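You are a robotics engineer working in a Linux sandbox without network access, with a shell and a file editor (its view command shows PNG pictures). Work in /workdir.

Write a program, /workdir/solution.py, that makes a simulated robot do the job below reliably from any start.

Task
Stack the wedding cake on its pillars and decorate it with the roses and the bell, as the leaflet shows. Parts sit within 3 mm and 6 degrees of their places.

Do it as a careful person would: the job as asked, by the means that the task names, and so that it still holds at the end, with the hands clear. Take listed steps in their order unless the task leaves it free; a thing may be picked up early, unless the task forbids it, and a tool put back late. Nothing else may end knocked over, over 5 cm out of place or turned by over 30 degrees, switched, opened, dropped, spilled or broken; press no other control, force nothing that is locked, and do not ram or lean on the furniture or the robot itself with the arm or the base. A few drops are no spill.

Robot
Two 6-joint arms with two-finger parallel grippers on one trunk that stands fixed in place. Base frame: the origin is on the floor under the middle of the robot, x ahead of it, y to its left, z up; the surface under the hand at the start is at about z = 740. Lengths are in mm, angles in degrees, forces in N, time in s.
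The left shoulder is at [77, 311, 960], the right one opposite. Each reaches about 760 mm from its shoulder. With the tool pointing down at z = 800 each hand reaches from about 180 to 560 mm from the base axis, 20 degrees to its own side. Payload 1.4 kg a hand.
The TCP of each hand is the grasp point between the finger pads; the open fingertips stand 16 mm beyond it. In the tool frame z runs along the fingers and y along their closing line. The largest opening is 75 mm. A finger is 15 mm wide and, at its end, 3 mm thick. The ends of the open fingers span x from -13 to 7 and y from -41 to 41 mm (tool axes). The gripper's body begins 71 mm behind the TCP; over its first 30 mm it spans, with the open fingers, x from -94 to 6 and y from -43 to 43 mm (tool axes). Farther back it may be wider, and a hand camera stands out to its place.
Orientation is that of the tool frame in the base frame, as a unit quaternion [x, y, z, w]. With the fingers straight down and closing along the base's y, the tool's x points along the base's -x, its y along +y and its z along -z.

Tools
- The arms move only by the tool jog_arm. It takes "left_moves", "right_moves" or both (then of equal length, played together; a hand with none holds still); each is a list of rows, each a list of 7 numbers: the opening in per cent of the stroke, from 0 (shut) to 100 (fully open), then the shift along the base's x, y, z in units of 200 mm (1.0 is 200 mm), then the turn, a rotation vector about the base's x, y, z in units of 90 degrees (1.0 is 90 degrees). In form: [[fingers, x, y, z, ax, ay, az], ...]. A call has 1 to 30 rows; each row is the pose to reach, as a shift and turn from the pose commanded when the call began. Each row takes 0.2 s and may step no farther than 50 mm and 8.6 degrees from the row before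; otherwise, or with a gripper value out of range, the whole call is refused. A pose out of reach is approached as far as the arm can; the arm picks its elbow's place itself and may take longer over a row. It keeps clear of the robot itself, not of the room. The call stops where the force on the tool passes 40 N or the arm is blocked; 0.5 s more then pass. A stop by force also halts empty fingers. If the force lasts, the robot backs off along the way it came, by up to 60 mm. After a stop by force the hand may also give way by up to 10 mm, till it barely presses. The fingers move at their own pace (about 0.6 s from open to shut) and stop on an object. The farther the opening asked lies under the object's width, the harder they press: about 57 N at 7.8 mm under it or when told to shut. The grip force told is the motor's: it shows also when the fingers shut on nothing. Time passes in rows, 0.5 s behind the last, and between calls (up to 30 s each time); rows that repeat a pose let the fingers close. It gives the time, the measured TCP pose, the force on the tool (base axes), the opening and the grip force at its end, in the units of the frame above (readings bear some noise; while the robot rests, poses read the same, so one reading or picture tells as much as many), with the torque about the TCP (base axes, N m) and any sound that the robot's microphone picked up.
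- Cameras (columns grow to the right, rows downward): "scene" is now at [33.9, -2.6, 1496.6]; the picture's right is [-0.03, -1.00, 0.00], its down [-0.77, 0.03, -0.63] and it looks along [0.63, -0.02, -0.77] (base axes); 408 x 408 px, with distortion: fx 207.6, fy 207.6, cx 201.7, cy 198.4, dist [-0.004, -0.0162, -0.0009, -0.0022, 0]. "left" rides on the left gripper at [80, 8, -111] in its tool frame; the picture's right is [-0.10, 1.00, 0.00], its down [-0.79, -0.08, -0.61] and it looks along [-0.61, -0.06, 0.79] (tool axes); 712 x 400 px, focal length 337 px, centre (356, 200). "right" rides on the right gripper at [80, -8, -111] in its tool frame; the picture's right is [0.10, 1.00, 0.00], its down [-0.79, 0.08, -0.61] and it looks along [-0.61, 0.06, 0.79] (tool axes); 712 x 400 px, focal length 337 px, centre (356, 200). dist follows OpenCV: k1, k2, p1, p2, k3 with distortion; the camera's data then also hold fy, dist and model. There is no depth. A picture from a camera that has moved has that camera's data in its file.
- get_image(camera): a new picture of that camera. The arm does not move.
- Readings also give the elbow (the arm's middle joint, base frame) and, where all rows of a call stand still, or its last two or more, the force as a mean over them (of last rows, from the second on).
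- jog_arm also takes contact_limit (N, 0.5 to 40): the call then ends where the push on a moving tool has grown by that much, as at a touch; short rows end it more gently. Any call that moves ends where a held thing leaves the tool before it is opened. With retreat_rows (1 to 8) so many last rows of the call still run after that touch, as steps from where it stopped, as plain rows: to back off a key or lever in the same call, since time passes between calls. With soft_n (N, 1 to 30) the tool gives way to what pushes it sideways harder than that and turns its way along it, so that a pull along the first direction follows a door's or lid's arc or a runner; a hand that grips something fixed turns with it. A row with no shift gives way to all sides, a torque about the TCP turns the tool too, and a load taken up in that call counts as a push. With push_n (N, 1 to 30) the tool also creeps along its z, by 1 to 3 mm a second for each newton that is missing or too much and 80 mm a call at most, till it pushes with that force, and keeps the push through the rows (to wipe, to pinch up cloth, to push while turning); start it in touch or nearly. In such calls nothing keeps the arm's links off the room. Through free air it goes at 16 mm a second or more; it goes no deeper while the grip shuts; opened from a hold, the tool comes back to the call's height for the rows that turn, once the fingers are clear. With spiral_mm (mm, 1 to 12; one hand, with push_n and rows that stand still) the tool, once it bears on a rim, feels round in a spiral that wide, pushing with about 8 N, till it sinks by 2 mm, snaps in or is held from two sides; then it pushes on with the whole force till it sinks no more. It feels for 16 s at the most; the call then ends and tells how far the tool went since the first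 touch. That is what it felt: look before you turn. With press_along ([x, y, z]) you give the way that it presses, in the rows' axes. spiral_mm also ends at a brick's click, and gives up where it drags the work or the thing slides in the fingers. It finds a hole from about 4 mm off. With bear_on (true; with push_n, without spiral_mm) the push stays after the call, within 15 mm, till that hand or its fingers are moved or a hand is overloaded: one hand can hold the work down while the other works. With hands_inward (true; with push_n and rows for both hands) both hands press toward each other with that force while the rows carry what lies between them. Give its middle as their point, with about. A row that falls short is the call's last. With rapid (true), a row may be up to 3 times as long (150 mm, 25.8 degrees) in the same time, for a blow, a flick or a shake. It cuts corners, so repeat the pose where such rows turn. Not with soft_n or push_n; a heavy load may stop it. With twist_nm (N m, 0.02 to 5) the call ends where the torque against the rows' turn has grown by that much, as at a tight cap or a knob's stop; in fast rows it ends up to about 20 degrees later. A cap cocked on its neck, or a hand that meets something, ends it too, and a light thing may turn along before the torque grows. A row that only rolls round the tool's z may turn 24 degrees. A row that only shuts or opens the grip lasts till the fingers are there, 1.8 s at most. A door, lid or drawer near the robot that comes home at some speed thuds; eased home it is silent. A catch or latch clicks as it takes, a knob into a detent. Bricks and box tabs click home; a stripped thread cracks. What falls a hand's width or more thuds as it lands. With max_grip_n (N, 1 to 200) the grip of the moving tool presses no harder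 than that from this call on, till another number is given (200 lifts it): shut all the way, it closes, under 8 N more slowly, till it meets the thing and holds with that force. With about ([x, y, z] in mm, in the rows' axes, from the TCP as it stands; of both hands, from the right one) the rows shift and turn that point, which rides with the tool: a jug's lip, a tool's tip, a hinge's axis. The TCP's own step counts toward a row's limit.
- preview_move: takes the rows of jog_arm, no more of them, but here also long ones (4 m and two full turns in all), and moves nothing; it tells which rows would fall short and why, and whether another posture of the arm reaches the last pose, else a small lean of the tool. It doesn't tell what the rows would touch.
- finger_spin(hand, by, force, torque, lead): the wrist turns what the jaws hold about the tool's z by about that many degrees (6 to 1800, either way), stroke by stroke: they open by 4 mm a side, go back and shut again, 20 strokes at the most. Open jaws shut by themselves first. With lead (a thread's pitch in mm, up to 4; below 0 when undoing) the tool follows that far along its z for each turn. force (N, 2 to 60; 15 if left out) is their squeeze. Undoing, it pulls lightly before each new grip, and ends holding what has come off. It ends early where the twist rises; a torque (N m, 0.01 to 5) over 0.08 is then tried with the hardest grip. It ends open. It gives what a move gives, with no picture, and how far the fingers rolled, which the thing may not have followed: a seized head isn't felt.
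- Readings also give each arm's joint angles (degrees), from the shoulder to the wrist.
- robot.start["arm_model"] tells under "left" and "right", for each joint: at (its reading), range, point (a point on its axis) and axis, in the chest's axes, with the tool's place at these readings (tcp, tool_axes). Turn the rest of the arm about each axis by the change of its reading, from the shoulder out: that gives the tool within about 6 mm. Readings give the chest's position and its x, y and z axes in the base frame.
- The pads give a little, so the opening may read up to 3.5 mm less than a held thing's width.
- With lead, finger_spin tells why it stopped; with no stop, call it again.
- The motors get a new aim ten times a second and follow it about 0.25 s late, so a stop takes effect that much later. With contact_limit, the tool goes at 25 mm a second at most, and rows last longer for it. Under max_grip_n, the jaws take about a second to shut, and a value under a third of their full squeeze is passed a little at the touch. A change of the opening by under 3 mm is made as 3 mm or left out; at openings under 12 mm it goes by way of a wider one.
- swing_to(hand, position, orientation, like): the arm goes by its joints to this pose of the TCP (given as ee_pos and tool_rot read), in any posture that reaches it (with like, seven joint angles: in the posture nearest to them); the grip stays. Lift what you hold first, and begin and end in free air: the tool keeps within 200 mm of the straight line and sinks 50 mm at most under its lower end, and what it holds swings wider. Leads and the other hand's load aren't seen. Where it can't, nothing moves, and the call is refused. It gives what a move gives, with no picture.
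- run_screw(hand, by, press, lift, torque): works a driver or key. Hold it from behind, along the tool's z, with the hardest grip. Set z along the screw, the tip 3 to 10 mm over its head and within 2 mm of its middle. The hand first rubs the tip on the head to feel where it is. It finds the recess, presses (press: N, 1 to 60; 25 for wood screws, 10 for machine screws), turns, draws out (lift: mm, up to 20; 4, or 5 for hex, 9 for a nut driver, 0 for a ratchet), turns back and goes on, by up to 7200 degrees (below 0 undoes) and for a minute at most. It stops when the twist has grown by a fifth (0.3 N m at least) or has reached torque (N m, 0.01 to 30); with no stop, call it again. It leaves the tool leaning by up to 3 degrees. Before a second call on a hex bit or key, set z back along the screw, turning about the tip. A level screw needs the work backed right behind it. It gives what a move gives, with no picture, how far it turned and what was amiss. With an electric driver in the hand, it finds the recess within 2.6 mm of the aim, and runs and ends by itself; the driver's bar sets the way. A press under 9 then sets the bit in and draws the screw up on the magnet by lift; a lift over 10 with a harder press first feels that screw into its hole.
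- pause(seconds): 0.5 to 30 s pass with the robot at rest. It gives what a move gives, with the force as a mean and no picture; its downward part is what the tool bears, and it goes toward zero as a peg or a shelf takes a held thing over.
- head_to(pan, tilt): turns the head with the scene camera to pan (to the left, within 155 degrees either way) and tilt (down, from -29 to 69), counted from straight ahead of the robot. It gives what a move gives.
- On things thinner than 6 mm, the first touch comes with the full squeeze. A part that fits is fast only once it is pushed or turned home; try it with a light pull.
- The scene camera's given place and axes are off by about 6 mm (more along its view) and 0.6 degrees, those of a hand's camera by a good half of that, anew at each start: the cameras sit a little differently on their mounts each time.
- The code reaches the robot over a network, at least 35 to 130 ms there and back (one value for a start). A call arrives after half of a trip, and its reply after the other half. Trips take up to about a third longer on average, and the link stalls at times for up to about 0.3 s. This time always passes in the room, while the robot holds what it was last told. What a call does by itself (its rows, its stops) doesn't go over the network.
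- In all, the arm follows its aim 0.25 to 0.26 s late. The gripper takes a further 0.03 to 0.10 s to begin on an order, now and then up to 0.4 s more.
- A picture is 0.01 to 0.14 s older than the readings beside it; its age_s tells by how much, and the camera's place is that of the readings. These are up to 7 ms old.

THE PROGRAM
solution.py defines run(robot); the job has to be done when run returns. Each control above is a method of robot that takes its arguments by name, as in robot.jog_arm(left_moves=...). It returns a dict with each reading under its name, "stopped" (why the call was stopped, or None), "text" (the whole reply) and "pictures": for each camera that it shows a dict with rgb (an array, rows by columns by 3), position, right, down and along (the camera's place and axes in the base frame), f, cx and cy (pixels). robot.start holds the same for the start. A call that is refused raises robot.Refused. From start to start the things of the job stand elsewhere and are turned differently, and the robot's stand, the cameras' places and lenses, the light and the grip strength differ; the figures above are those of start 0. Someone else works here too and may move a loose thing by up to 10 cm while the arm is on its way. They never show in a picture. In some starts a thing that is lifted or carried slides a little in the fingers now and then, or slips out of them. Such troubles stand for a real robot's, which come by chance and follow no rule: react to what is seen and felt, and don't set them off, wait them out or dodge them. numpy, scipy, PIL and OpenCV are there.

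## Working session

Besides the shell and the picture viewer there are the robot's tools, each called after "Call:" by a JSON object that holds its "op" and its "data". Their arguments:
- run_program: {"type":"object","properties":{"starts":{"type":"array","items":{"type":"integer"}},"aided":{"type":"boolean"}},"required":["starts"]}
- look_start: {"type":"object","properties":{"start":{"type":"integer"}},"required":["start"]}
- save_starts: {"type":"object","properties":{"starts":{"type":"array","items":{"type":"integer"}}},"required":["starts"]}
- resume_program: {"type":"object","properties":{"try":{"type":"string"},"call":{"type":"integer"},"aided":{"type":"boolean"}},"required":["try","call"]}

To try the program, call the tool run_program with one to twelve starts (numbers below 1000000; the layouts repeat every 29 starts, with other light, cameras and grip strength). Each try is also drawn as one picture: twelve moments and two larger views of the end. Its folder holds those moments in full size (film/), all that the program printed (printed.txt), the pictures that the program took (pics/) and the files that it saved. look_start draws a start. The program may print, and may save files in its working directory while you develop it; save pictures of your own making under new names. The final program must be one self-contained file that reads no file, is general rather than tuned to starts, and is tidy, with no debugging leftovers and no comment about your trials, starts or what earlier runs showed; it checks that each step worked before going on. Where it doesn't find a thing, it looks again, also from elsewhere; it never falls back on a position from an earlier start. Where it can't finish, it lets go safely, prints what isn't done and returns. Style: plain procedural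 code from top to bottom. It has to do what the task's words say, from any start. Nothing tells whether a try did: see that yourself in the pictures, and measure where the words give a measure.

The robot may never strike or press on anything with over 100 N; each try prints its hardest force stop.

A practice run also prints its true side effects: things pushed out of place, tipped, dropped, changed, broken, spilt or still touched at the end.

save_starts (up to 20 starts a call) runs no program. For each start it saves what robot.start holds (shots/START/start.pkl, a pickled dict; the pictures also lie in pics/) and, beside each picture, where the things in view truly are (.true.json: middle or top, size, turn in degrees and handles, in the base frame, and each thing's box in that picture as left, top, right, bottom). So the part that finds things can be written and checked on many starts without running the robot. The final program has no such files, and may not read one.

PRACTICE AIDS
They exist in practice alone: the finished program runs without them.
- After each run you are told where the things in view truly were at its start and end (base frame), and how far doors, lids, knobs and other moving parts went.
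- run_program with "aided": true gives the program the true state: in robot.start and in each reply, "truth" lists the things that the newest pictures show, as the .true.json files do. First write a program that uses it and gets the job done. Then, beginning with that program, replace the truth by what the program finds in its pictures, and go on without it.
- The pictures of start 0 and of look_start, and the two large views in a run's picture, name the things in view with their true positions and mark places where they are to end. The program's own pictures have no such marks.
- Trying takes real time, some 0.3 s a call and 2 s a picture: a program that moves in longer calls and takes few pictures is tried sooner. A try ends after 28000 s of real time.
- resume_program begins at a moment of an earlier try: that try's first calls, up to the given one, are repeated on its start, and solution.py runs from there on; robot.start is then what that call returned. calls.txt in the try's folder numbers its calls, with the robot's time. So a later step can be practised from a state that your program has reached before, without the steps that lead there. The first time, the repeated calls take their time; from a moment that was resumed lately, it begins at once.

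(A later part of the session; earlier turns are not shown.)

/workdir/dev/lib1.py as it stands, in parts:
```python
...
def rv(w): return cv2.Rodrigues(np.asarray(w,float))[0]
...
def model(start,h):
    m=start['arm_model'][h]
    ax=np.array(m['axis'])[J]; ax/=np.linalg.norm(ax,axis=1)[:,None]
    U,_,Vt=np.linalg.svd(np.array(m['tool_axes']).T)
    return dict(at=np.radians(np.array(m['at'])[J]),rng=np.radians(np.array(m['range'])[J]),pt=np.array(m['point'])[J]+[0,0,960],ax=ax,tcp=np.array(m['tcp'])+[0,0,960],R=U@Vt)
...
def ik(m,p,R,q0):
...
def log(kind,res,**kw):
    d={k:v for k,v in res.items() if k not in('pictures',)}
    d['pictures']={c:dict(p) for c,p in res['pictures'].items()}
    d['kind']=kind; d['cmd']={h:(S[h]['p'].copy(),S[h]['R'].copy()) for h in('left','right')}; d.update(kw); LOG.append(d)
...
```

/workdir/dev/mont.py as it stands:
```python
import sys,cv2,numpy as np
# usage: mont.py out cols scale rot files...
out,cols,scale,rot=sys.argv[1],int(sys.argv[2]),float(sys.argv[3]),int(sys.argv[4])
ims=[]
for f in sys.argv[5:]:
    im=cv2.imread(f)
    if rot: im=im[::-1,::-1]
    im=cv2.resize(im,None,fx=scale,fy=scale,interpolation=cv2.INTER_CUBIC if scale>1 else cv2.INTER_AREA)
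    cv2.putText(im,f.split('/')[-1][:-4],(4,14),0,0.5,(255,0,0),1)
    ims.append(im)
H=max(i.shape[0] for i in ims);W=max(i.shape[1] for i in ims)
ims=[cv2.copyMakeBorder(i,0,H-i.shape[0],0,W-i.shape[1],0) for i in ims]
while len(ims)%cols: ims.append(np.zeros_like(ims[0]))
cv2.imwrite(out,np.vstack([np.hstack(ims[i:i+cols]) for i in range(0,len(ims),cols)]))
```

```bash
cd /workdir && python3 -c "import matplotlib" ; cat > dev/an_ramp.py <<'EOF'
import sys,pickle; sys.path.insert(0,'dev')
from lib1 import *
np.set_printoptions(suppress=True,linewidth=200,precision=2)
img=np.full((4*260,6*260,3),255,np.uint8)
for k,(run,h) in enumerate([(r,h) for r in('005_start0','005_start29') for h in('right','left')]):
    D=pickle.load(open(f'runs/{run}/log.pkl','rb')); m=model(D['start'],h)
    L=[l for l in D['log'] if l.get('tag')=='ramp' and l['hand']==h]
    Q=[];C=[]
    for l in L:
        q0=np.radians(np.array(l[h+'_joint angles'])[J])
        q,_=ik(m,np.array(l[h+'_ee_pos']),Rot.from_quat(l[h+'_tool_rot']).as_matrix(),q0)
        c,_=ik(m,*l['cmd'][h],q0); Q.append(np.degrees(q)); C.append(np.degrees(c))
        if k==0 and (len(Q)<26 or len(Q)>40): print((C[-1]-C[0])[0].round(2),Q[-1]-C[-1],np.degrees(q0)-Q[-1],l[h+'_force'],l['time_s'])
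    Q=np.array(Q);C=np.array(C)
    for j in range(6):
        o=np.array([j*260+130,k*260+130]); cv2.line(img,o+[-120,120],o+[120,-120],(200,200,200))
        P=(np.c_[C[:,j]-C[0,j],-(Q[:,j]-C[0,j])]*75+o).astype(int)
        cv2.polylines(img,[P[:41]],False,(255,0,0))
        for p in P[:41]: cv2.circle(img,tuple(p),2,(255,0,0),-1)
        for p in P[41:49]: cv2.circle(img,tuple(p),3,(0,0,255),-1)
cv2.imwrite('tmp/m.png',img)
EOF
python3 dev/an_ramp.py
```

```text
0.0 [-0.07 -0.32  0.33  0.12 -0.26 -0.28] [-0.03 -0.04  0.13 -0.11 -0.03  0.08] [-2.8, -1.4, -1.3] 5.6
0.15 [-0.21 -0.45  0.5  -0.07 -0.4  -0.42] [-0.04 -0.06  0.11 -0.07 -0.03  0.07] [-3.4, -3.0, -1.1] 6.7
0.3 [-0.21  0.01 -0.26  0.21 -0.34 -0.42] [ 0.01 -0.07  0.02 -0.01 -0.05  0.03] [-3.1, -2.6, -1.3] 7.8
0.45 [-0.3  -0.12 -0.13  0.08 -0.48 -0.51] [ 0.05 -0.09  0.15 -0.12 -0.05 -0.03] [-2.1, -0.9, -0.5] 8.8
0.6 [-0.13 -0.16  0.01 -0.04 -0.23 -0.14] [ 0.03 -0.    0.06 -0.06  0.04  0.04] [-1.6, -2.0, -1.0] 9.9
0.75 [-0.17 -0.25  0.02 -0.09 -0.36 -0.18] [ 0.02 -0.06  0.19 -0.15  0.02  0.03] [-2.3, -2.2, 0.3] 10.9
0.9 [-0.32 -0.4   0.17 -0.25 -0.51 -0.33] [ 0.02 -0.06  0.19 -0.15  0.02  0.03] [-1.5, -1.3, -0.2] 12.0
1.05 [-0.07 -0.2  -0.1   0.04 -0.15 -0.21] [ 0.02 -0.1   0.21 -0.18  0.01 -0.04] [-2.3, -2.2, -0.8] 13.0
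1.2 [-0.14 -0.4   0.14 -0.15 -0.28 -0.28] [ 0.04 -0.06  0.12 -0.15 -0.01 -0.02] [-2.4, -1.9, -0.2] 14.1
1.35 [-0.25 -0.56  0.29 -0.28 -0.43 -0.39] [ 0.   -0.05  0.13 -0.17 -0.01  0.04] [-1.6, -1.3, -1.2] 15.1
1.5 [-0.21 -0.1  -0.04  0.17 -0.36 -0.44] [0.01 0.04 0.01 0.03 0.07 0.04] [-2.5, -2.2, -1.7] 16.2
1.35 [-0.03 -0.05  0.12 -0.22 -0.08 -0.05] [-0.02  0.14 -0.2   0.08 -0.06 -0.1 ] [2.3, 3.0, 0.7] 17.2
1.2 [-0.02  0.16 -0.02 -0.07 -0.02 -0.03] [ 0.02  0.08 -0.21  0.18  0.03  0.03] [-0.5, 0.7, -0.1] 18.3
1.05 [ 0.13  0.31 -0.17  0.08  0.13  0.12] [ 0.02  0.08 -0.21  0.18  0.03  0.03] [-0.1, -0.1, 0.4] 19.4
0.9 [ 0.07  0.45 -0.4   0.25 -0.    0.07] [ 0.03  0.08 -0.14  0.15  0.01  0.03] [0.4, 1.5, 0.1] 20.4
0.75 [ 0.11  0.65 -0.57  0.53  0.16  0.12] [-0.06 -0.06  0.08 -0.07 -0.    0.03] [1.0, 1.8, 0.6] 21.5
0.6 [ 0.21  0.58 -0.38  0.3   0.36  0.32] [-0.01 -0.04  0.04  0.01 -0.05 -0.02] [2.9, 2.2, 0.6] 22.6
0.45 [ 0.26  0.71 -0.47  0.4   0.49  0.36] [-0.01 -0.02 -0.02  0.06 -0.03 -0.01] [2.7, 1.5, -0.2] 23.6
0.3 [ 0.13  0.01  0.45 -0.28  0.18  0.36] [ 0.07  0.13 -0.19  0.09  0.13  0.05] [4.3, 4.9, 1.3] 24.7
0.15 [ 0.27  0.17  0.34 -0.17  0.33  0.49] [-0.01  0.12 -0.22  0.13  0.13  0.07] [2.9, 2.4, 0.5] 25.7
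-0.0 [0.25 0.36 0.04 0.07 0.26 0.03] [-0.05  0.08 -0.07  0.13  0.05  0.07] [0.0, 0.7, -0.1] 26.8
-0.15 [ 0.4   0.53 -0.14  0.24  0.41  0.17] [-0.04  0.06 -0.14  0.12  0.05  0.08] [-0.9, 0.1, -1.6] 27.8
-0.3 [ 0.18  0.21  0.3  -0.36  0.25  0.29] [ 0.02  0.04 -0.14  0.17  0.06 -0.08] [2.2, 2.2, 1.1] 29.1
-0.45 [ 0.29  0.24  0.21 -0.15  0.39  0.4 ] [ 0.06  0.05 -0.09  0.1   0.07 -0.04] [3.0, 2.2, 0.9] 30.1
-0.6 [0.32 0.35 0.02 0.06 0.53 0.43] [ 0.08  0.09 -0.06  0.04  0.08 -0.03] [0.1, 0.4, -0.9] 31.2
-0.0 [-0.1  -0.14  0.08 -0.01 -0.13 -0.21] [ 0.    0.08 -0.12  0.02 -0.06  0.01] [1.2, 0.1, 1.7] 48.2
1.5 [-0.06 -0.42  0.52 -0.51 -0.18 -0.44] [ 0.07 -0.04  0.14 -0.08  0.09 -0.06] [-1.9, -2.1, -0.8] 49.2
-0.0 [ 0.18  0.4   0.07 -0.06  0.17  0.18] [ 0.03  0.04 -0.01  0.06 -0.06 -0.08] [2.4, 2.6, 0.7] 50.3
-1.5 [ 0.14  0.39 -0.19  0.25  0.25  0.08] [-0.04 -0.05  0.15 -0.05 -0.04  0.03] [4.1, 2.3, 0.5] 51.4
-0.0 [-0.12 -0.6   0.33 -0.13 -0.02 -0.02] [ 0.02  0.04 -0.06  0.04  0.03  0.03] [-1.1, -1.4, -0.2] 52.5
0.8 [-0.18 -0.43  0.41 -0.19 -0.38 -0.18] [-0.02  0.07 -0.05 -0.   -0.01 -0.12] [-1.3, -2.5, -0.8] 53.5
0.0 [ 0.33  0.27 -0.19  0.06  0.39  0.31] [-0.03 -0.03  0.06 -0.06 -0.08 -0.01] [2.6, 2.3, 1.4] 54.5
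-0.8 [ 0.17  0.71 -0.49  0.52  0.46  0.42] [-0.06  0.03 -0.14  0.09 -0.05 -0.01] [1.5, 2.2, 1.0] 55.6
-0.0 [-0.13  0.14 -0.42  0.54 -0.06 -0.11] [ 0.03 -0.1   0.09 -0.13  0.07  0.02] [-1.8, -3.2, -0.6] 56.7
3.0 [-0.15 -0.33  0.26 -0.25 -0.55 -0.49] [ 0.06  0.07 -0.1   0.16  0.06 -0.01] [-2.2, -2.4, -1.1] 57.8
-0.0 [ 0.25  0.42 -0.41  0.44  0.45  0.36] [ 0.05  0.02  0.07 -0.04  0.06  0.05] [3.7, 2.5, 0.7] 58.8
-3.0 [ 0.1   0.29 -0.16  0.28  0.25  0.35] [ 0.   -0.05  0.12 -0.17 -0.04 -0.04] [9.8, 6.3, 2.5] 60.0
-0.0 [-0.11 -0.03 -0.16  0.12 -0.13 -0.22] [ 0.01 -0.03  0.03 -0.02  0.04  0.02] [-5.1, -4.2, -2.1] 61.0
-0.0 [-0.12 -0.07 -0.14  0.08 -0.23 -0.23] [ 0.03  0.01  0.   -0.07  0.04  0.03] [-2.2, -2.1, -0.7] 64.7Traceback (most recent call last):
  File "<string>", line 1, in <module>
    import matplotlib
ModuleNotFoundError: No module named 'matplotlib'
```

View /workdir/tmp/m.png

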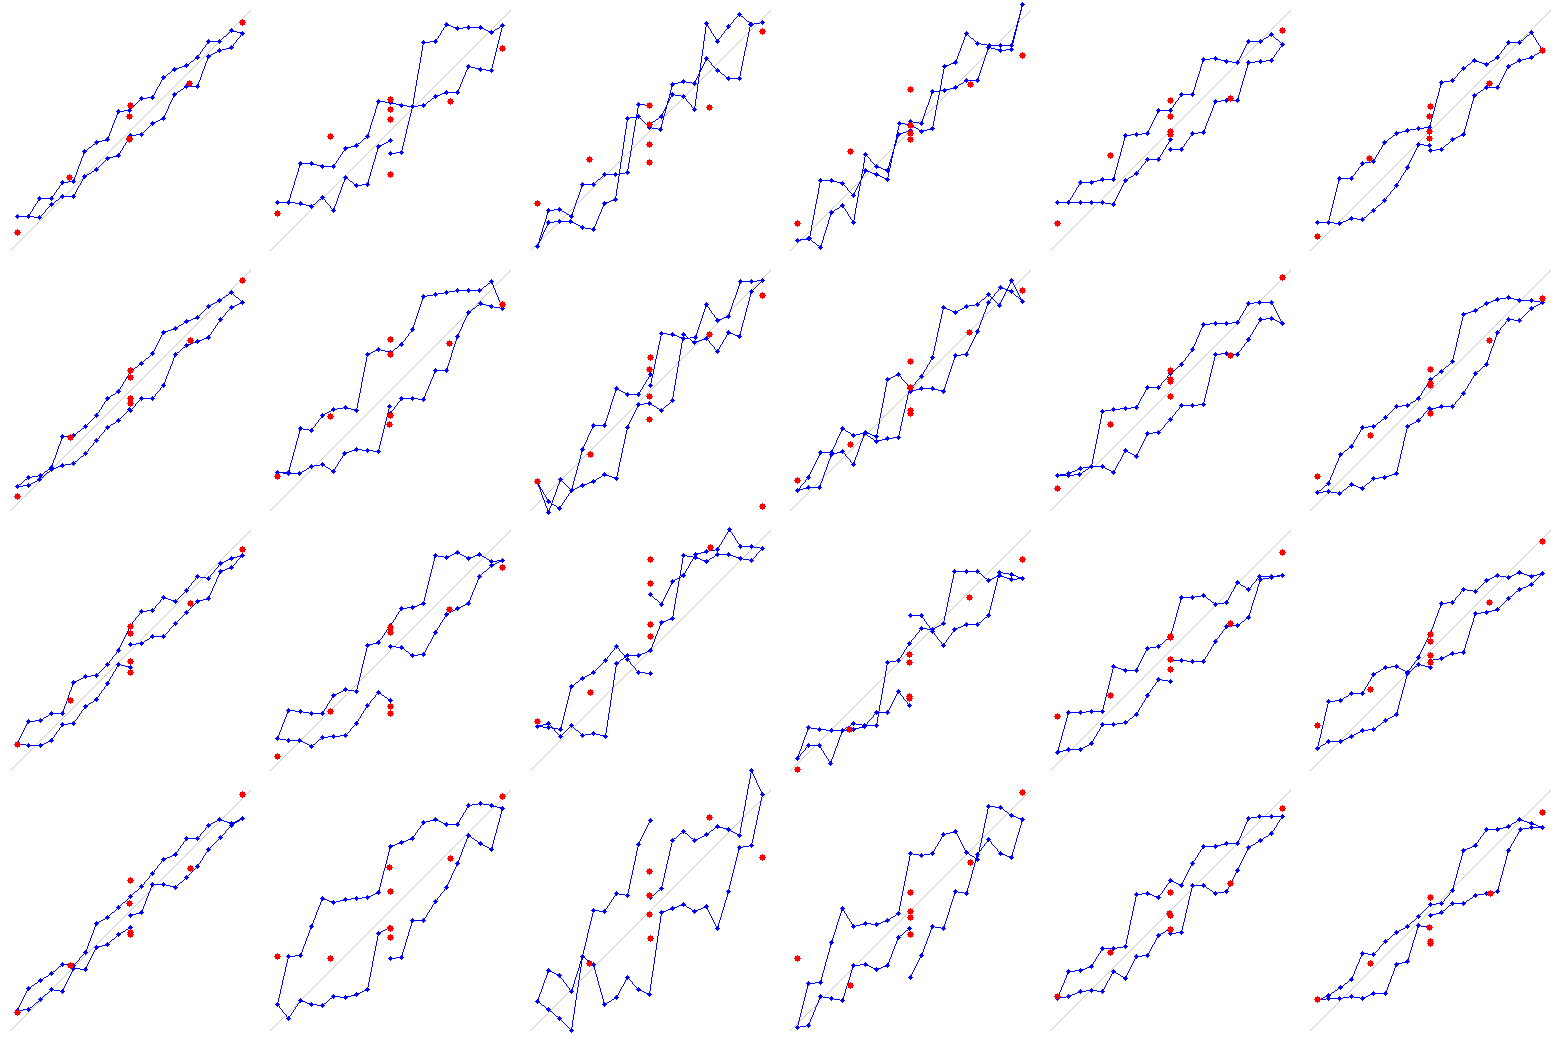

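```bash
cd /workdir && cat > dev/an_ramp.py <<'EOF'
import sys,pickle; sys.path.insert(0,'dev')
from lib1 import *
np.set_printoptions(suppress=True,linewidth=200,precision=2)
for k,(run,h) in enumerate([('005_start29','left')]):
    D=pickle.load(open(f'runs/{run}/log.pkl','rb')); m=model(D['start'],h)
    L=[l for l in D['log'] if l.get('tag')=='ramp' and l['hand']==h]
    C0=None
    for l in L:
        q0=np.radians(np.array(l[h+'_joint angles'])[J])
        c,_=ik(m,*l['cmd'][h],q0)
        if C0 is None: C0=c
        print('%5.2f'%np.degrees(c-C0)[0],' '.join('%5.1f'%x for x in np.degrees(q0-C0)*[1,1,-1,1,1,1]),'|',' '.join('%5.1f'%x for x in l[h+'_ee_pos']-l['cmd'][h][0]))
EOF
python3 dev/an_ramp.py; python3 dev/mont.py tmp/m.png 4 0.55 1 $(ls runs/005_start29/pics/*right.png | tail -n +2)
```

```text
 0.00  -0.1  -0.7  -1.2  -0.9  -0.4  -0.1 |  -0.7   0.2  -0.4
 0.15  -0.0  -0.7  -0.9  -0.7  -0.4  -0.1 |  -0.4   0.5   1.3
 0.30   0.3  -0.2  -0.2  -0.3   0.3   0.1 |   0.2  -0.3   1.0
 0.45   0.3  -0.2  -0.2  -0.3   0.3   0.1 |   0.7   0.3   1.4
 0.60   0.3   0.1   0.1   0.3   0.3   0.1 |   0.3   1.6   1.1
 0.75   0.5   0.3   0.1   0.2   0.3   0.2 |   0.2   1.4   0.1
 0.90   0.6   0.5   0.5   0.5   0.5   0.2 |   0.7   1.7   0.9
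 1.05   0.8   0.8   0.9   0.7   0.8   0.8 |   1.3   0.7   0.6
 1.20   0.9   0.8   0.9   0.7   0.8   1.0 |   1.2   0.4   0.9
 1.35   1.1   0.8   0.9   0.7   1.0   1.1 |   1.2   0.2   1.7
 1.50   1.2   1.2   1.1   1.1   1.2   1.1 |   1.1   1.2  -0.1
 1.35   1.2   1.3   1.2   1.2   1.2   1.1 |   1.0   0.9  -0.4
 1.20   1.2   1.3   1.3   1.2   1.2   1.1 |   0.2  -0.0  -0.5
 1.05   1.1   1.3   1.5   1.3   1.2   1.1 |   0.4  -0.5  -0.1
 0.90   1.0   1.2   0.8   0.7   0.9   1.1 |  -0.5  -0.3  -2.9
 0.75   1.0   1.2   0.9   0.8   0.9   1.1 |  -1.1  -0.9  -3.0
 0.60   0.8   1.2   1.3   1.0   0.9   0.9 |   0.1  -0.7  -1.6
 0.45   0.7   1.2   1.3   1.1   0.9   0.8 |  -0.3  -0.8  -2.1
 0.30   0.5   0.8   0.8   0.6   0.6   0.2 |  -0.2  -0.4  -2.2
 0.15   0.3   0.8   1.0   0.6   0.3   0.1 |   0.1  -1.0  -1.5
 0.00   0.2   0.9   1.2   0.7   0.4   0.0 |   0.5  -0.8  -1.3
-0.15  -0.0   0.2  -0.0  -0.1   0.2  -0.1 |  -0.2  -0.5  -2.1
-0.30  -0.1   0.1  -0.0  -0.2   0.1  -0.2 |   0.1  -0.2  -2.2
-0.45  -0.2   0.2  -0.0  -0.2   0.2  -0.3 |  -0.0  -0.3  -2.9
-0.60  -0.6   0.0  -0.1  -0.4  -0.5  -0.5 |   0.3  -0.3  -2.7
-0.75  -0.7   0.0  -0.1  -0.4  -0.5  -0.6 |   0.5   0.2  -3.1
-0.90  -0.7   0.0   0.1  -0.2  -0.5  -0.6 |   0.1  -0.5  -2.7
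-1.05  -0.8  -0.3  -0.3  -0.5  -0.8  -1.0 |  -0.3  -0.8  -2.7
-1.20  -0.9  -0.6  -0.7  -0.9  -0.8  -1.0 |  -0.4  -0.9  -2.8
-1.35  -1.0  -0.6  -0.7  -0.9  -0.8  -1.1 |  -0.4  -0.8  -3.3
-1.50  -1.4  -1.3  -1.5  -1.6  -1.2  -1.3 |  -0.2  -0.4  -2.0
-1.35  -1.3  -1.4  -1.8  -1.5  -1.2  -1.3 |  -0.7   0.9  -1.6
-1.20  -1.2  -1.2  -1.0  -1.2  -1.2  -1.3 |   0.7  -0.2   1.0
-1.05  -1.1  -1.3  -1.0  -1.2  -1.2  -1.3 |   0.4  -0.3   1.4
-0.90  -1.1  -1.2  -1.0  -1.2  -1.2  -1.3 |   1.1   0.5   1.8
-0.75  -0.8  -1.2  -1.0  -0.7  -0.9  -1.1 |  -0.7   0.8   1.9
-0.60  -0.8  -1.2  -1.0  -0.8  -0.9  -1.0 |  -0.1   1.1   2.7
-0.45  -0.5  -1.1  -0.9  -0.7  -0.6  -0.8 |  -0.5   0.5   2.4
-0.30  -0.5  -1.1  -0.9  -0.7  -0.6  -0.8 |   0.0   0.7   2.9
-0.15  -0.3  -0.4  -0.4  -0.5  -0.4  -0.3 |   0.9   0.4   0.6
 0.00  -0.2  -0.2  -0.1  -0.2  -0.2  -0.2 |   1.1   0.7   1.0
 1.50   1.5   1.5   1.8   1.5   1.3   1.2 |   0.2  -1.1   1.2
 0.00   0.4   0.3  -0.1  -0.1   0.3   0.2 |  -1.9  -1.6  -2.7
-1.50  -1.4  -0.7  -0.8  -0.8  -1.2  -1.3 |  -0.7   0.3  -3.1
 0.00  -0.3  -0.3   0.2   0.0  -0.3  -0.5 |   1.5   1.4   2.1
 0.80   0.6   0.6   0.6   0.5   0.4   0.2 |   0.7   0.5   0.6
-0.00   0.1   0.6   0.5   0.3   0.0  -0.3 |  -0.3  -0.6  -2.5
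-0.80  -0.7  -0.6  -1.1  -0.9  -0.5  -0.8 |  -0.7   0.7  -3.1
 0.00  -0.3  -0.4  -0.5  -0.3  -0.1  -0.4 |   0.9   2.2   0.5
 3.00   3.0   2.7   2.5   2.6   2.9   3.0 |  -0.3  -0.0  -0.2
 0.00   0.2   0.6   0.2   0.0   0.1   0.1 |  -0.8  -1.1  -3.7
-3.00  -2.7  -2.6  -2.5  -2.7  -2.6  -2.8 |  -0.5  -1.3  -1.7
 0.00  -0.0  -0.8  -1.1  -0.8  -0.1  -0.1 |  -0.6   0.8   0.9
 0.00  -0.0  -0.8  -1.1  -0.8  -0.1  -0.1 |  -0.7   0.7   1.0
```

View /workdir/tmp/m.png

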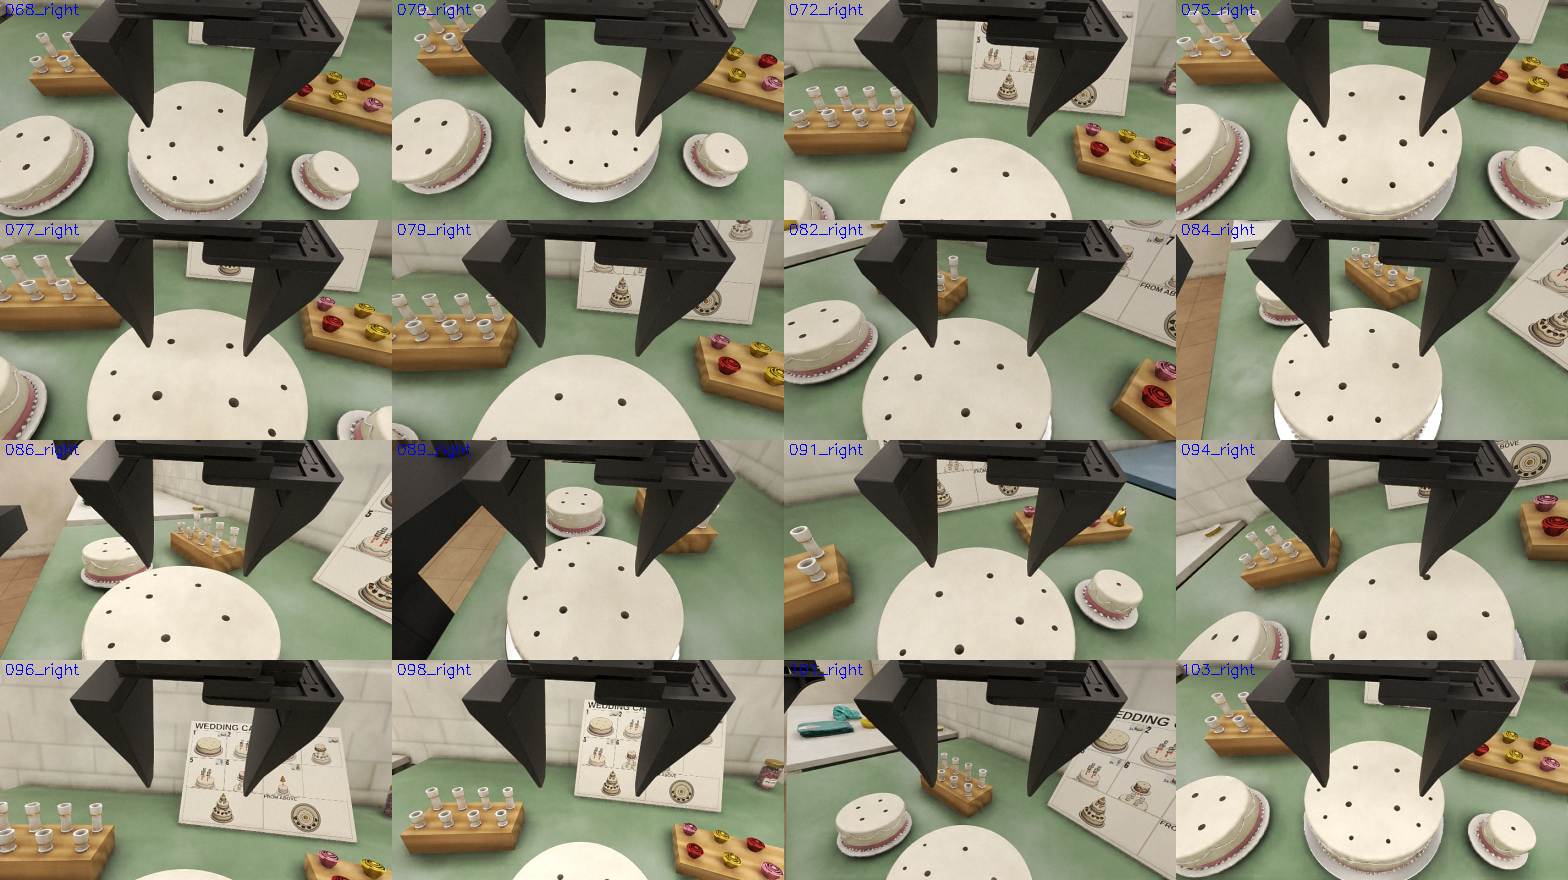

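```bash
cd /workdir && cat > dev/an_cal.py <<'EOF'
import sys,pickle; sys.path.insert(0,'dev')
from lib1 import *
from scipy.optimize import least_squares
np.set_printoptions(suppress=True,linewidth=200,precision=2)
def holes(rgb):
    g=rgb.astype(np.float32).mean(2)
    bg=cv2.morphologyEx(cv2.GaussianBlur(g,(0,0),1.0),cv2.MORPH_CLOSE,cv2.getStructuringElement(cv2.MORPH_ELLIPSE,(35,35)))
    rat=g/(bg+1)
    n,lab,st,cen=cv2.connectedComponentsWithStats((rat<0.72).astype(np.uint8))
    out=[]
    for i in range(1,n):
        x,y,w,h,a=st[i]
        if a<10 or w>34 or h>34 or x<6 or y<6 or x+w>706 or y+h>394: continue
        m=(lab[y-6:y+h+6,x-6:x+w+6]==i).astype(np.uint8)
        ring=cv2.dilate(m,np.ones((11,11)))>cv2.dilate(m,np.ones((7,7)))
        v=g[y-6:y+h+6,x-6:x+w+6][ring]
        if v.mean()<150 or v.std()>8 or a<0.55*w*h: continue
        r=g[y-6:y+h+6,x-6:x+w+6]/v.mean()
        wt=np.clip((0.85-r)/0.25,0,1)*cv2.dilate(m,np.ones((5,5)))
        yy,xx=np.indices(wt.shape)
        X=np.c_[xx.ravel(),yy.ravel()];c=wt.ravel()@X/wt.sum(); C=((X-c).T*wt.ravel())@(X-c)/wt.sum()
        out.append([c[0]+x-6,c[1]+y-6,2*np.sqrt(np.linalg.eigvalsh(C)[1]-1/12)])
    return np.array(out).reshape(-1,3)
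def camof(p):
    U,_,Vt=np.linalg.svd(np.c_[p['right'],p['down'],p['along']]); return np.array(p['position'],float),U@Vt
def proj(X,t,R,f=336.7,c=(355.5,199.5)):
    Y=(X-t)@R; return Y[:,:2]/Y[:,2:]*f+c
def geom(a=35,r=82,a0=15,da=30):
    P=[[a,a],[a,-a],[-a,-a],[-a,a]]+[[-r*np.cos(np.radians(t)),r*np.sin(np.radians(t))] for t in (-a0-2*da,-a0-da,-a0,a0,a0+da,a0+2*da)]
    return np.c_[P,np.zeros(10)]
if __name__=='__main__':
  views=[]
  for run in('005_start0','005_start29'):
    D=pickle.load(open(f'runs/{run}/log.pkl','rb'))
    for l in D['log']:
        if l['kind']!='pic': continue
        for h,p in l['pictures'].items():
            H=holes(p['rgb']); t,R=camof(p)
            W=geom()@rv([0,0,np.radians(-1)]).T+[407,-27,816.5]
            uv=proj(W,t,R)
            best=(0,)
            for i in range(len(H)):
                for j in range(10):
                    s=H[i,:2]-uv[j]
                    if np.linalg.norm(s)>70: continue
                    d=np.linalg.norm(H[:,None,:2]-(uv+s)[None],axis=2)
                    sc=np.clip(1-d.min(1)/18,0,1).sum()
                    if sc>best[0]: best=(sc,d)
            if best[0]<2.5: continue
            d=best[1]; idx=[(i,d[i].argmin()) for i in range(len(H)) if d[i].min()<18]
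            if len(idx)>=5: views.append(dict(run=run,h=h,t=t,R=R,uv=H[[i for i,j in idx]],id=[j for i,j in idx],last=l['last'],m=model(D['start'],h)))
  def res(x):
    G=np.c_[x[:20].reshape(10,2),np.zeros(10)]; W=G@rv([0,0,np.radians(-1)]).T+[407,-27,816.5]
    out=[(G[:4,:2]-geom()[:4,:2]).ravel()*3]
    for k,v in enumerate(views):
        e=x[24+6*k:30+6*k]
        Y=(W[v['id']]-v['t']-e[:3])@(rv(e[3:]/100)@v['R']); n=Y[:,:2]/Y[:,2:]
        out.append((n*(1+x[23]*(n**2).sum(1,keepdims=True))*x[20]+x[21:23]-v['uv'][:,:2]).ravel()); out.append(e/1000)
    return np.concatenate(out)
  x0=np.r_[geom()[:,:2].ravel(),336.7,355.5,199.5,0,np.zeros(6*len(views))]
  r=least_squares(res,x0,loss='soft_l1',f_scale=.5); x=r.x
  G=x[:20].reshape(10,2); print(G,np.hypot(*G.T),np.degrees(np.arctan2(G[:,1],-G[:,0])),x[20:24],np.sqrt(np.mean(r.fun**2)))
  for k,v in enumerate(views):
    e=x[24+6*k:30+6*k]; tcp=np.array(v['last'][v['h']+'_ee_pos'])
    W=np.c_[G,np.zeros(10)]+[407,-27,816.5]; z=((W[v['id']]-v['t']-e[:3])@(rv(e[3:]/100)@v['R']))[:,2]
    print(v['run'][4:],v['h'][0],len(v['id']),'cam',e[:3].round(1),'rot',np.degrees(e[3:]/100).round(1),'tcp',(e[:3]+rv(e[3:]/100)@(tcp-v['t'])-(tcp-v['t'])).round(1),np.array(v['last'][v['h']+'_joint angles'])[J].round(),'r',np.mean((v['uv'][:,2]*z/336.7)[np.array(v['id'])<4]).round(2),np.mean((v['uv'][:,2]*z/336.7)[np.array(v['id'])>=4]).round(2))
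  pickle.dump(views,open('tmp/views.pkl','wb'))
EOF
python3 dev/an_cal.py
```

```text
[[ 35.    34.99]
 [ 35.01 -35.  ]
 [-35.01 -34.99]
 [-35.01  34.99]
 [-14.91 -84.78]
 [-57.59 -63.96]
 [-82.75 -23.72]
 [-82.73  23.71]
 [-57.58  63.96]
 [-14.91  84.75]] [49.49 49.51 49.49 49.5  86.08 86.06 86.08 86.06 86.06 86.05] [ 135.01 -135.01  -44.98   44.99  -80.02  -48.    -16.     15.99   48.01   80.02] [335.8  355.48 198.85  -0.  ] 0.03465165955291924
start0 r 9 cam [-16.9   2.1  14.8] rot [-0.5 -0.7 -1.9] tcp [-15.4  -1.6  15.7] [40. 35. 70. 75. 90. 40.] r 4.55 3.03
start0 r 8 cam [-15.7   3.2  15.6] rot [-0.8 -0.9 -1.6] tcp [-13.6  -0.3  16.5] [38. 43. 58. 86. 84. 38.] r 4.55 2.99
start0 r 10 cam [-16.    2.2  11.4] rot [-0.6 -0.6 -1.7] tcp [-14.6  -1.4  12.2] [38. 40. 73. 66. 90. 38.] r 4.62 3.17
start0 r 6 cam [-14.9   2.7   9.6] rot [-0.2 -0.4 -1.8] tcp [-14.   -0.6  10.3] [38. 40. 74. 58. 96. 37.] r 4.85 3.5
start0 r 8 cam [-13.9  -6.   12.1] rot [-0.5 -0.4 -1.8] tcp [-11.6  -9.5  12.2] [36. 35. 77. 59. 91.  6.] r 4.69 3.32
start0 r 8 cam [-10.4 -11.9  14. ] rot [-0.9 -0.4 -1.8] tcp [ -7.  -14.8  13. ] [ 34.  32.  81.  58.  86. -25.] r 4.61 3.2
start0 r 8 cam [-11.3 -14.4   9.9] rot [-0.5  0.2 -1.8] tcp [ -8.2 -16.7   8.6] [ 32.  18. 104.  31.  77. -25.] r 4.63 3.2
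start0 r 8 cam [ -4.1 -15.4  14.2] rot [-0.9 -0.6 -2. ] tcp [  0.4 -16.7  12.6] [ 37.  34.  78.  62.  82. -52.] r 4.62 2.98
start0 r 7 cam [-11.4   7.2  11.4] rot [ 0.2 -0.6 -1.8] tcp [-11.7   4.7  12.3] [37. 38. 70. 67. 99. 67.] r 4.76 3.44
start0 r 5 cam [-14.4  -1.4  11.8] rot [-0.4  0.3 -1.6] tcp [-13.6  -4.7  10.9] [31. 29. 89. 44. 78. 32.] r 4.73 3.34
start0 r 10 cam [-16.7   1.8  14.6] rot [-0.5 -0.7 -1.9] tcp [-15.2  -1.9  15.6] [40. 35. 70. 75. 90. 40.] r 4.46 3.04
start0 l 8 cam [-2.1  2.2  6.6] rot [0.7 0.7 2.2] tcp [-3.2  6.7  5.5] [45. 45. 53. 82. 90. 45.] r 4.4 3.01
start0 l 9 cam [-1.6  1.3  2.9] rot [0.8 0.7 2. ] tcp [-2.8  5.5  1.8] [44. 50. 56. 74. 90. 44.] r 4.54 3.17
start0 l 7 cam [0.7 2.5 2.3] rot [0.4 1.1 1.8] tcp [-0.9  6.2  0.4] [43. 49. 59. 65. 96. 42.] r 4.69 3.48
start0 l 7 cam [0.4 4.4 4.4] rot [0.5 1.2 1.9] tcp [0.2 7.9 2.3] [41. 44. 62. 65. 92. 11.] r 4.65 3.46
start0 l 6 cam [-1.2  6.   4.7] rot [0.5 1.2 1.8] tcp [-0.4  8.3  3. ] [ 40.  40.  68.  63.  87. -20.] r 4.48 3.3
start0 l 8 cam [-1.3  6.2  4.6] rot [0.4 1.7 1.3] tcp [-0.6  7.9  2. ] [ 38.  24.  96.  32.  79. -20.] r 4.51 3.16
start0 l 8 cam [-0.3  6.9  4.3] rot [0.8 1.3 2.1] tcp [1.2 7.9 3.1] [ 42.  42.  63.  67.  82. -47.] r 4.56 2.99
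start0 l 5 cam [2.6 3.1 3.9] rot [0.4 1.  2. ] tcp [-0.5  6.7  2.7] [42. 49. 52. 76. 99. 72.] r 4.66 3.22
start0 l 5 cam [0.6 2.8 5. ] rot [0.5 1.7 1.6] tcp [-0.8  6.2  1.8] [37. 36. 78. 47. 80. 37.] r 4.78 3.4
start0 l 9 cam [-1.4  2.1  6.7] rot [0.8 0.8 2.2] tcp [-2.7  6.7  5.6] [45. 46. 52. 82. 90. 45.] r 4.34 2.98
start29 r 9 cam [-13.7   4.8  14.5] rot [-0.6 -0.9 -1.8] tcp [-11.7   1.2  15.7] [40. 34. 71. 75. 90. 40.] r 4.6 3.1
start29 r 8 cam [-13.6   6.   14.2] rot [-0.7 -1.2 -1.4] tcp [-10.8   2.9  15.5] [38. 43. 58. 86. 84. 38.] r 4.55 3.14
start29 r 10 cam [-13.5   5.5  10.3] rot [-0.6 -1.  -1.6] tcp [-11.4   2.1  11.6] [38. 40. 73. 67. 90. 38.] r 4.66 3.21
start29 r 8 cam [-11.8   6.    9. ] rot [-0.3 -0.7 -1.7] tcp [-10.4   2.5  10.2] [38. 40. 74. 58. 96. 37.] r 4.8 3.58
start29 r 8 cam [-12.4  -1.8  11.9] rot [-0.5 -0.6 -1.7] tcp [-9.8 -4.9 12.4] [35. 35. 76. 59. 91.  5.] r 4.74 3.44
start29 r 8 cam [-11.2  -7.6  13.1] rot [-0.6 -0.8 -1.7] tcp [ -7.4 -10.   12.7] [ 34.  32.  81.  58.  86. -25.] r 4.66 3.27
start29 r 8 cam [-12.6 -10.2  10.3] rot [-0.4 -0.2 -1.7] tcp [ -9.2 -12.2   9.7] [ 32.  18. 105.  31.  76. -25.] r 4.69 3.28
start29 r 8 cam [ -7.3 -11.7  14.4] rot [-0.7 -0.9 -1.9] tcp [ -2.6 -12.7  13.2] [ 37.  34.  78.  62.  82. -52.] r 4.74 3.07
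start29 r 7 cam [-7.5  9.  10.6] rot [-0.1 -0.8 -1.7] tcp [-7.4  6.2 12. ] [37. 38. 70. 67. 99. 67.] r 4.82 3.5
start29 r 5 cam [-11.6   2.4  12.6] rot [-0.6 -0.1 -1.6] tcp [-10.3  -1.2  12.3] [31. 29. 89. 44. 78. 31.] r 4.84 3.51
start29 r 9 cam [-14.1   5.2  13.6] rot [-0.6 -1.1 -1.8] tcp [-11.9   1.4  15.1] [40. 34. 71. 74. 90. 40.] r 4.58 3.16
start29 l 9 cam [-7.1  3.3 15.1] rot [0.4 1.  2.2] tcp [-8.8  7.1 13.7] [45. 46. 52. 82. 90. 45.] r 4.58 3.1
start29 l 10 cam [-6.6  3.  11.6] rot [0.3 1.1 1.9] tcp [-8.4  6.2 10.1] [44. 50. 56. 74. 90. 44.] r 4.64 3.23
start29 l 8 cam [-5.9  3.7  9.6] rot [0.1 1.4 1.8] tcp [-8.   6.7  7.3] [43. 50. 58. 65. 96. 42.] r 4.75 3.56
start29 l 8 cam [-5.1  9.4 12.2] rot [0.3 1.6 1.7] tcp [-6.2 12.3  9.6] [41. 44. 61. 65. 92. 11.] r 4.7 3.44
start29 l 7 cam [-3.2 14.  12.5] rot [0.6 1.7 1.7] tcp [-3.5 16.4 10.3] [ 40.  40.  69.  62.  87. -20.] r 4.6 3.22
start29 l 8 cam [-5.  15.9  8.8] rot [0.5 2.2 1.1] tcp [-5.1 17.5  5.7] [ 38.  24.  97.  32.  80. -19.] r 4.61 3.17
start29 l 8 cam [ 1.  15.8 11.4] rot [1.1 1.7 2. ] tcp [ 1.6 17.4  9.7] [ 42.  42.  63.  67.  82. -47.] r 4.68 3.06
start29 l 5 cam [-2.5  1.1 11.5] rot [-0.2  0.9  2. ] tcp [-5.6  3.8 10. ] [ 42.  49.  52.  76. 100.  72.] r 4.74 3.25
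start29 l 5 cam [-6.3 12.7 17. ] rot [0.2 2.  1.2] tcp [-7.  14.6 13.9] [40. 26. 69. 60. 88. -4.] r 4.68 3.21
start29 l 9 cam [-6.3  3.6 15.1] rot [0.4 1.1 2.2] tcp [-8.1  7.4 13.5] [45. 46. 52. 82. 90. 45.] r 4.54 3.12
```

```bash
cd /workdir && cat > dev/an_cal2.py <<'EOF'
import sys,pickle; sys.path.insert(0,'dev')
from lib1 import *
from an_cal import geom
from scipy.optimize import least_squares
np.set_printoptions(suppress=True,linewidth=200,precision=2)
views=pickle.load(open('tmp/views.pkl','rb'))
G=geom(46/2**.5,80,16,32); W=G@rv([0,0,np.radians(-1)]).T+[407,-27,816.5]
def chain(m,q):
    R=np.eye(3); t=np.zeros(3); A=[];P=[]
    for i in range(6):
        A.append(R@m['ax'][i]); P.append(R@m['pt'][i]+t)
        Ri=rv(m['ax'][i]*(q[i]-m['at'][i])); t=R@(m['pt'][i]-Ri@m['pt'][i])+t; R=R@Ri
    return np.array(A),np.array(P),R@m['tcp']+t,R@m['R']
def grav(A,P,p,R):
    cm=[(1,1.5,(P[1]+P[2])/2),(2,1.0,(P[2]+P[3])/2),(3,.45,P[4]),(4,.4,P[5]),(5,.75,p+R@[-35,0,-95])]
    return np.array([sum(A[i]@np.cross(c-P[i],[0,0,-9.81*M])/1000 for k,M,c in cm if k>=i) for i in range(6)])
for v in views:
    h=v['h'];l=v['last'];q=np.radians(np.array(l[h+'_joint angles'])[J]); A,P,p,R=chain(v['m'],q)
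    v.update(A=A,P=P,tau=grav(A,P,p,R),Rt=Rot.from_quat(l[h+'_tool_rot']).as_matrix(),q=q)
    def res(e):
        Y=(W[v['id']]-v['t']-e[:3])@(rv(e[3:]/100)@v['R']); return (Y[:,:2]/Y[:,2:]*336.7+[355.5,199.5]-v['uv'][:,:2]).ravel()
    r=least_squares(res,np.zeros(6)); v['e']=r.x; e=r.x; tcp=np.array(l[h+'_ee_pos'])
    v['etcp']=e[:3]+rv(e[3:]/100)@(tcp-v['t'])-(tcp-v['t'])
for run in('005_start0','005_start29'):
  for h in('right','left'):
    V=[v for v in views if v['run']==run and v['h']==h]
    def pred(x,v):
        dq=np.radians(x[:6]+x[6:12]*v['tau']); w=dq@v['A']+v['R']@np.radians(x[15:18]); 
        t=dq@np.cross(v['A'],v['t']-v['P'])+v['R']@x[12:15]+x[18:21]
        tcp=np.array(v['last'][h+'_ee_pos']); return t+np.cross(w,tcp-v['t']),w
    def res(x):
        o=[x/np.r_[[1.5]*6,1,.2,.2,1,1,1,[2.5]*3,[.3]*3,[1]*3]*.3]
        for v in V:
            t,w=pred(x,v); o.append(np.r_[t-v['etcp'],(w-v['e'][3:]/100)*57.3*3])
        return np.concatenate(o)
    x=least_squares(res,np.zeros(21)).x
    print(run,h,'off',x[:6],'flex',x[6:12],'cam',x[12:18],x[18:])
    for v in V:
        t,w=pred(x,v); print('   tcp err',v['etcp'].round(1),np.degrees(v['e'][3:]/100).round(1),'resid',(v['etcp']-t).round(1),np.degrees(v['e'][3:]/100-w).round(2),v['tau'].round(1))
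EOF
python3 dev/an_cal2.py
```

```text
005_start0 right off [ 0.38 -1.53  1.21 -0.97  0.95  2.  ] flex [ 0.    0.09 -0.05  0.56  1.07  0.36] cam [-0.87 -2.9  -3.32  0.33 -0.07  0.09] [ 0.42 -0.59 -0.03]
   tcp err [-4.1 -1.3 -0.4] [-0.5 -0.8 -1.9] resid [ 0.3 -0.4 -0.1] [-0.1  -0.01 -0.16] [ 0.  10.3  5.3  0.1  0.   0. ]
   tcp err [-3.5 -0.  -0.5] [-0.8 -1.  -1.6] resid [ 0.2  0.7 -0.1] [ 0.03 -0.16 -0.09] [ 0.  11.   5.1 -0.1  0.1 -0. ]
   tcp err [-4.6 -1.  -0.3] [-0.5 -0.7 -1.7] resid [-0.1 -0.1  0.1] [-0.07 -0.01 -0.  ] [ 0.  10.8  5.3  0.1  0.  -0. ]
   tcp err [-5.7 -0.4 -0.4] [-0.1 -0.5 -1.8] resid [-0.7  0.4  0.2] [0.04 0.04 0.06] [ 0.  11.   5.5  0.4 -0.  -0. ]
   tcp err [-4.7 -3.3 -0.5] [-0.4 -0.4 -1.8] resid [-0.3  0.1 -0.1] [-0.03 -0.    0.07] [ 0.  10.5  5.6  0.4 -0.   0. ]
   tcp err [-3.  -4.5  0.1] [-0.8 -0.5 -1.8] resid [-0.5  0.7  0.2] [-0.1   0.    0.08] [ 0.  10.2  5.5  0.4  0.  -0. ]
   tcp err [-3.2 -5.5 -1.4] [-0.4  0.2 -1.7] resid [0.3 0.4 0.1] [-0.   -0.04  0.22] [0.  8.5 5.8 0.9 0.1 0. ]
   tcp err [ 0.7 -6.8 -0.4] [-0.8 -0.6 -2. ] resid [ 0.6 -1.  -0.2] [ 0.06  0.03 -0.2 ] [ 0.  10.3  5.5  0.3  0.   0. ]
   tcp err [-4.5  1.4 -0.5] [ 0.1 -0.7 -1.8] resid [-0.3 -0.5  0.2] [0.12 0.04 0.01] [ 0.  10.9  5.5  0.3 -0.  -0. ]
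   tcp err [-5.6 -1.7 -1. ] [-0.5  0.2 -1.6] resid [0.1 0.1 0.1] [0.01 0.02 0.2 ] [ 0.  10.   5.7  0.7  0.2 -0. ]
   tcp err [-3.9 -1.4 -0.5] [-0.5 -0.8 -1.9] resid [ 0.4 -0.5 -0.2] [-0.06 -0.04 -0.15] [ 0.  10.3  5.3  0.1  0.  -0. ]
005_start0 left off [-0.27 -0.29  0.18  0.66 -0.12  1.55] flex [ 0.    0.04 -0.    0.39  0.43  0.36] cam [ 2.19  0.04  9.44 -0.08  0.09 -0.09] [ 1.79  0.7  -0.72]
   tcp err [  7.1   5.9 -10. ] [0.7 0.6 2.2] resid [ 0.4  0.8 -0.1] [ 0.02 -0.16  0.25] [ 0.  11.5  5.3  0.2  0.  -0. ]
   tcp err [  6.3   4.8 -10.1] [0.8 0.7 2. ] resid [-0.1 -0.6 -0. ] [ 0.05 -0.15  0.02] [ 0.  11.9  5.3  0.1  0.   0. ]
   tcp err [ 6.3  5.4 -9.5] [0.4 1.  1.8] resid [-0.7 -0.3  0.1] [-0.04  0.08 -0.08] [ 0.  12.1  5.5  0.4 -0.  -0. ]
   tcp err [ 6.1  1.6 -9.7] [0.5 1.1 1.8] resid [-0.  -0.3 -0.3] [ 0.04  0.05 -0.07] [ 0.  11.6  5.6  0.4 -0.   0. ]
   tcp err [ 3.  -1.6 -9.2] [0.5 1.2 1.8] resid [-0.6 -0.6  0.1] [-0.02 -0.04 -0.1 ] [ 0.  11.2  5.6  0.4  0.   0. ]
   tcp err [ 3.7 -2.8 -7.5] [0.4 1.7 1.3] resid [-0.2 -0.7 -0.1] [ 0.06 -0.08 -0.42] [0.  9.5 5.9 0.9 0.1 0. ]
   tcp err [ 1.2 -1.5 -9.1] [0.6 1.3 2.1] resid [0.9 0.9 0.2] [0.   0.02 0.16] [ 0.  11.4  5.5  0.4  0.   0. ]
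   tcp err [ 5.8  9.2 -9.5] [0.4 0.9 2.1] resid [-0.1  0.2  0.1] [-0.06  0.14  0.15] [ 0.  12.   5.5  0.3 -0.  -0. ]
   tcp err [ 6.2  3.1 -9.7] [0.5 1.6 1.6] resid [-0.3 -0.2  0.2] [-0.01  0.06 -0.23] [ 0.  10.9  5.8  0.7  0.1 -0. ]
   tcp err [ 7.5  5.8 -9.9] [0.8 0.7 2.2] resid [ 0.9  0.7 -0.1] [ 0.07 -0.1   0.29] [ 0.  11.5  5.3  0.1  0.   0. ]
005_start29 right off [ 0.38 -1.64  1.03 -0.99  0.97  1.93] flex [-0.    0.1  -0.02  0.57  0.94  0.27] cam [ 1.68 -1.3  -0.76  0.11 -0.14 -0.06] [ 0.31 -0.25 -0.07]
   tcp err [-0.6  1.5 -0.5] [-0.5 -1.  -1.8] resid [ 0.6 -0.7  0.2] [-0.06  0.07 -0.18] [ 0.  10.2  5.3  0.1  0.  -0. ]
   tcp err [-0.8  3.  -1.4] [-0.7 -1.3 -1.4] resid [-0.1  0.6 -0.1] [ 0.14 -0.19 -0.05] [ 0.  11.   5.1 -0.1  0.1  0. ]
   tcp err [-1.7  2.4 -0.8] [-0.6 -1.1 -1.5] resid [-0.4  0.1 -0. ] [-0.04 -0.04  0.04] [ 0.  10.8  5.3  0.1  0.  -0. ]
   tcp err [-2.4  2.6 -0.4] [-0.3 -0.8 -1.7] resid [-0.6  0.3  0.1] [-0.03  0.04  0.02] [ 0.  11.1  5.5  0.4 -0.  -0. ]
   tcp err [-3.1  1.  -0.1] [-0.4 -0.7 -1.7] resid [-0.2  0.1  0.2] [0.01 0.06 0.09] [ 0.  10.6  5.6  0.4 -0.   0. ]
   tcp err [-3.3 -0.  -0. ] [-0.5 -0.8 -1.6] resid [-0.2  0.8 -0. ] [-0.02 -0.    0.08] [ 0.  10.2  5.5  0.4  0.   0. ]
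   tcp err [-4.1 -1.4 -0.3] [-0.3 -0.2 -1.6] resid [ 0.1  0.2 -0.1] [-0.04 -0.1   0.24] [0.  8.5 5.8 0.9 0.1 0. ]
   tcp err [-2.  -3.1  0.2] [-0.5 -0.9 -1.9] resid [ 0.4 -0.9  0.1] [ 0.  -0.  -0.2] [ 0.  10.3  5.5  0.3  0.   0. ]
   tcp err [-0.4  2.8 -0.7] [-0.2 -0.9 -1.7] resid [-0.4 -0.2 -0.2] [ 0.04  0.08 -0.02] [ 0.  10.8  5.5  0.3 -0.  -0. ]
   tcp err [-2.5  1.6  0.2] [-0.5 -0.1 -1.6] resid [0.2 0.1 0.1] [0.02 0.03 0.17] [ 0.  10.   5.7  0.7  0.2 -0. ]
   tcp err [-0.6  1.7 -1. ] [-0.6 -1.2 -1.8] resid [ 0.6 -0.5 -0.3] [-0.12 -0.09 -0.22] [ 0.  10.2  5.3  0.1  0.  -0. ]
005_start29 left off [-0.45 -0.16 -0.06  0.91 -0.13  1.36] flex [ 0.    0.03  0.02  0.35  1.79 -0.03] cam [ 1.47  0.08  0.17  0.06 -0.32 -0.4 ] [ 1.98  0.97 -0.92]
   tcp err [ 1.9  6.3 -2.4] [0.4 0.9 2.2] resid [ 0.3  0.5 -0.1] [ 0.1  -0.09  0.24] [ 0.  11.5  5.3  0.1  0.  -0. ]
   tcp err [ 1.   5.5 -2.5] [0.3 1.  1.9] resid [-0.3 -0.4 -0. ] [-0.02 -0.06 -0.01] [ 0.  12.   5.3  0.1  0.  -0. ]
   tcp err [-0.2  6.  -3.1] [0.1 1.3 1.8] resid [-0.9 -0.2 -0. ] [ 0.03  0.08 -0.04] [ 0.  12.1  5.5  0.3 -0.   0. ]
   tcp err [ 0.   5.9 -3. ] [0.2 1.5 1.7] resid [-0.3 -0.2 -0. ] [ 0.08 -0.02 -0.1 ] [ 0.  11.7  5.6  0.4 -0.   0. ]
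   tcp err [ 0.1  5.9 -2.4] [0.5 1.7 1.7] resid [ 0.1 -0.3  0.3] [ 0.04 -0.06 -0.07] [ 0.  11.1  5.6  0.4  0.   0. ]
   tcp err [-0.4  6.2 -4. ] [0.4 2.2 1.1] resid [-0.2 -0.5  0. ] [-0.   -0.02 -0.44] [0.  9.4 5.9 1.  0.1 0. ]
   tcp err [ 1.6  7.5 -3. ] [1.  1.7 2. ] resid [ 1.3  0.9 -0.1] [ 0.06 -0.07  0.21] [ 0.  11.4  5.5  0.4  0.  -0. ]
   tcp err [ 1.3  6.5 -2.8] [-0.1  0.9  2. ] resid [0.3 0.5 0.3] [-0.11  0.04  0.22] [ 0.  12.   5.5  0.3 -0.  -0. ]
   tcp err [-1.   5.3 -4. ] [0.1 2.  1.2] resid [-1.1 -0.9 -0.2] [-0.06  0.01 -0.39] [0.  9.8 6.  0.9 0.  0. ]
   tcp err [ 2.4  6.5 -2.5] [0.4 1.  2.2] resid [ 0.9  0.8 -0.2] [ 0.07 -0.03  0.31] [ 0.  11.5  5.3  0.1  0.   0. ]
```

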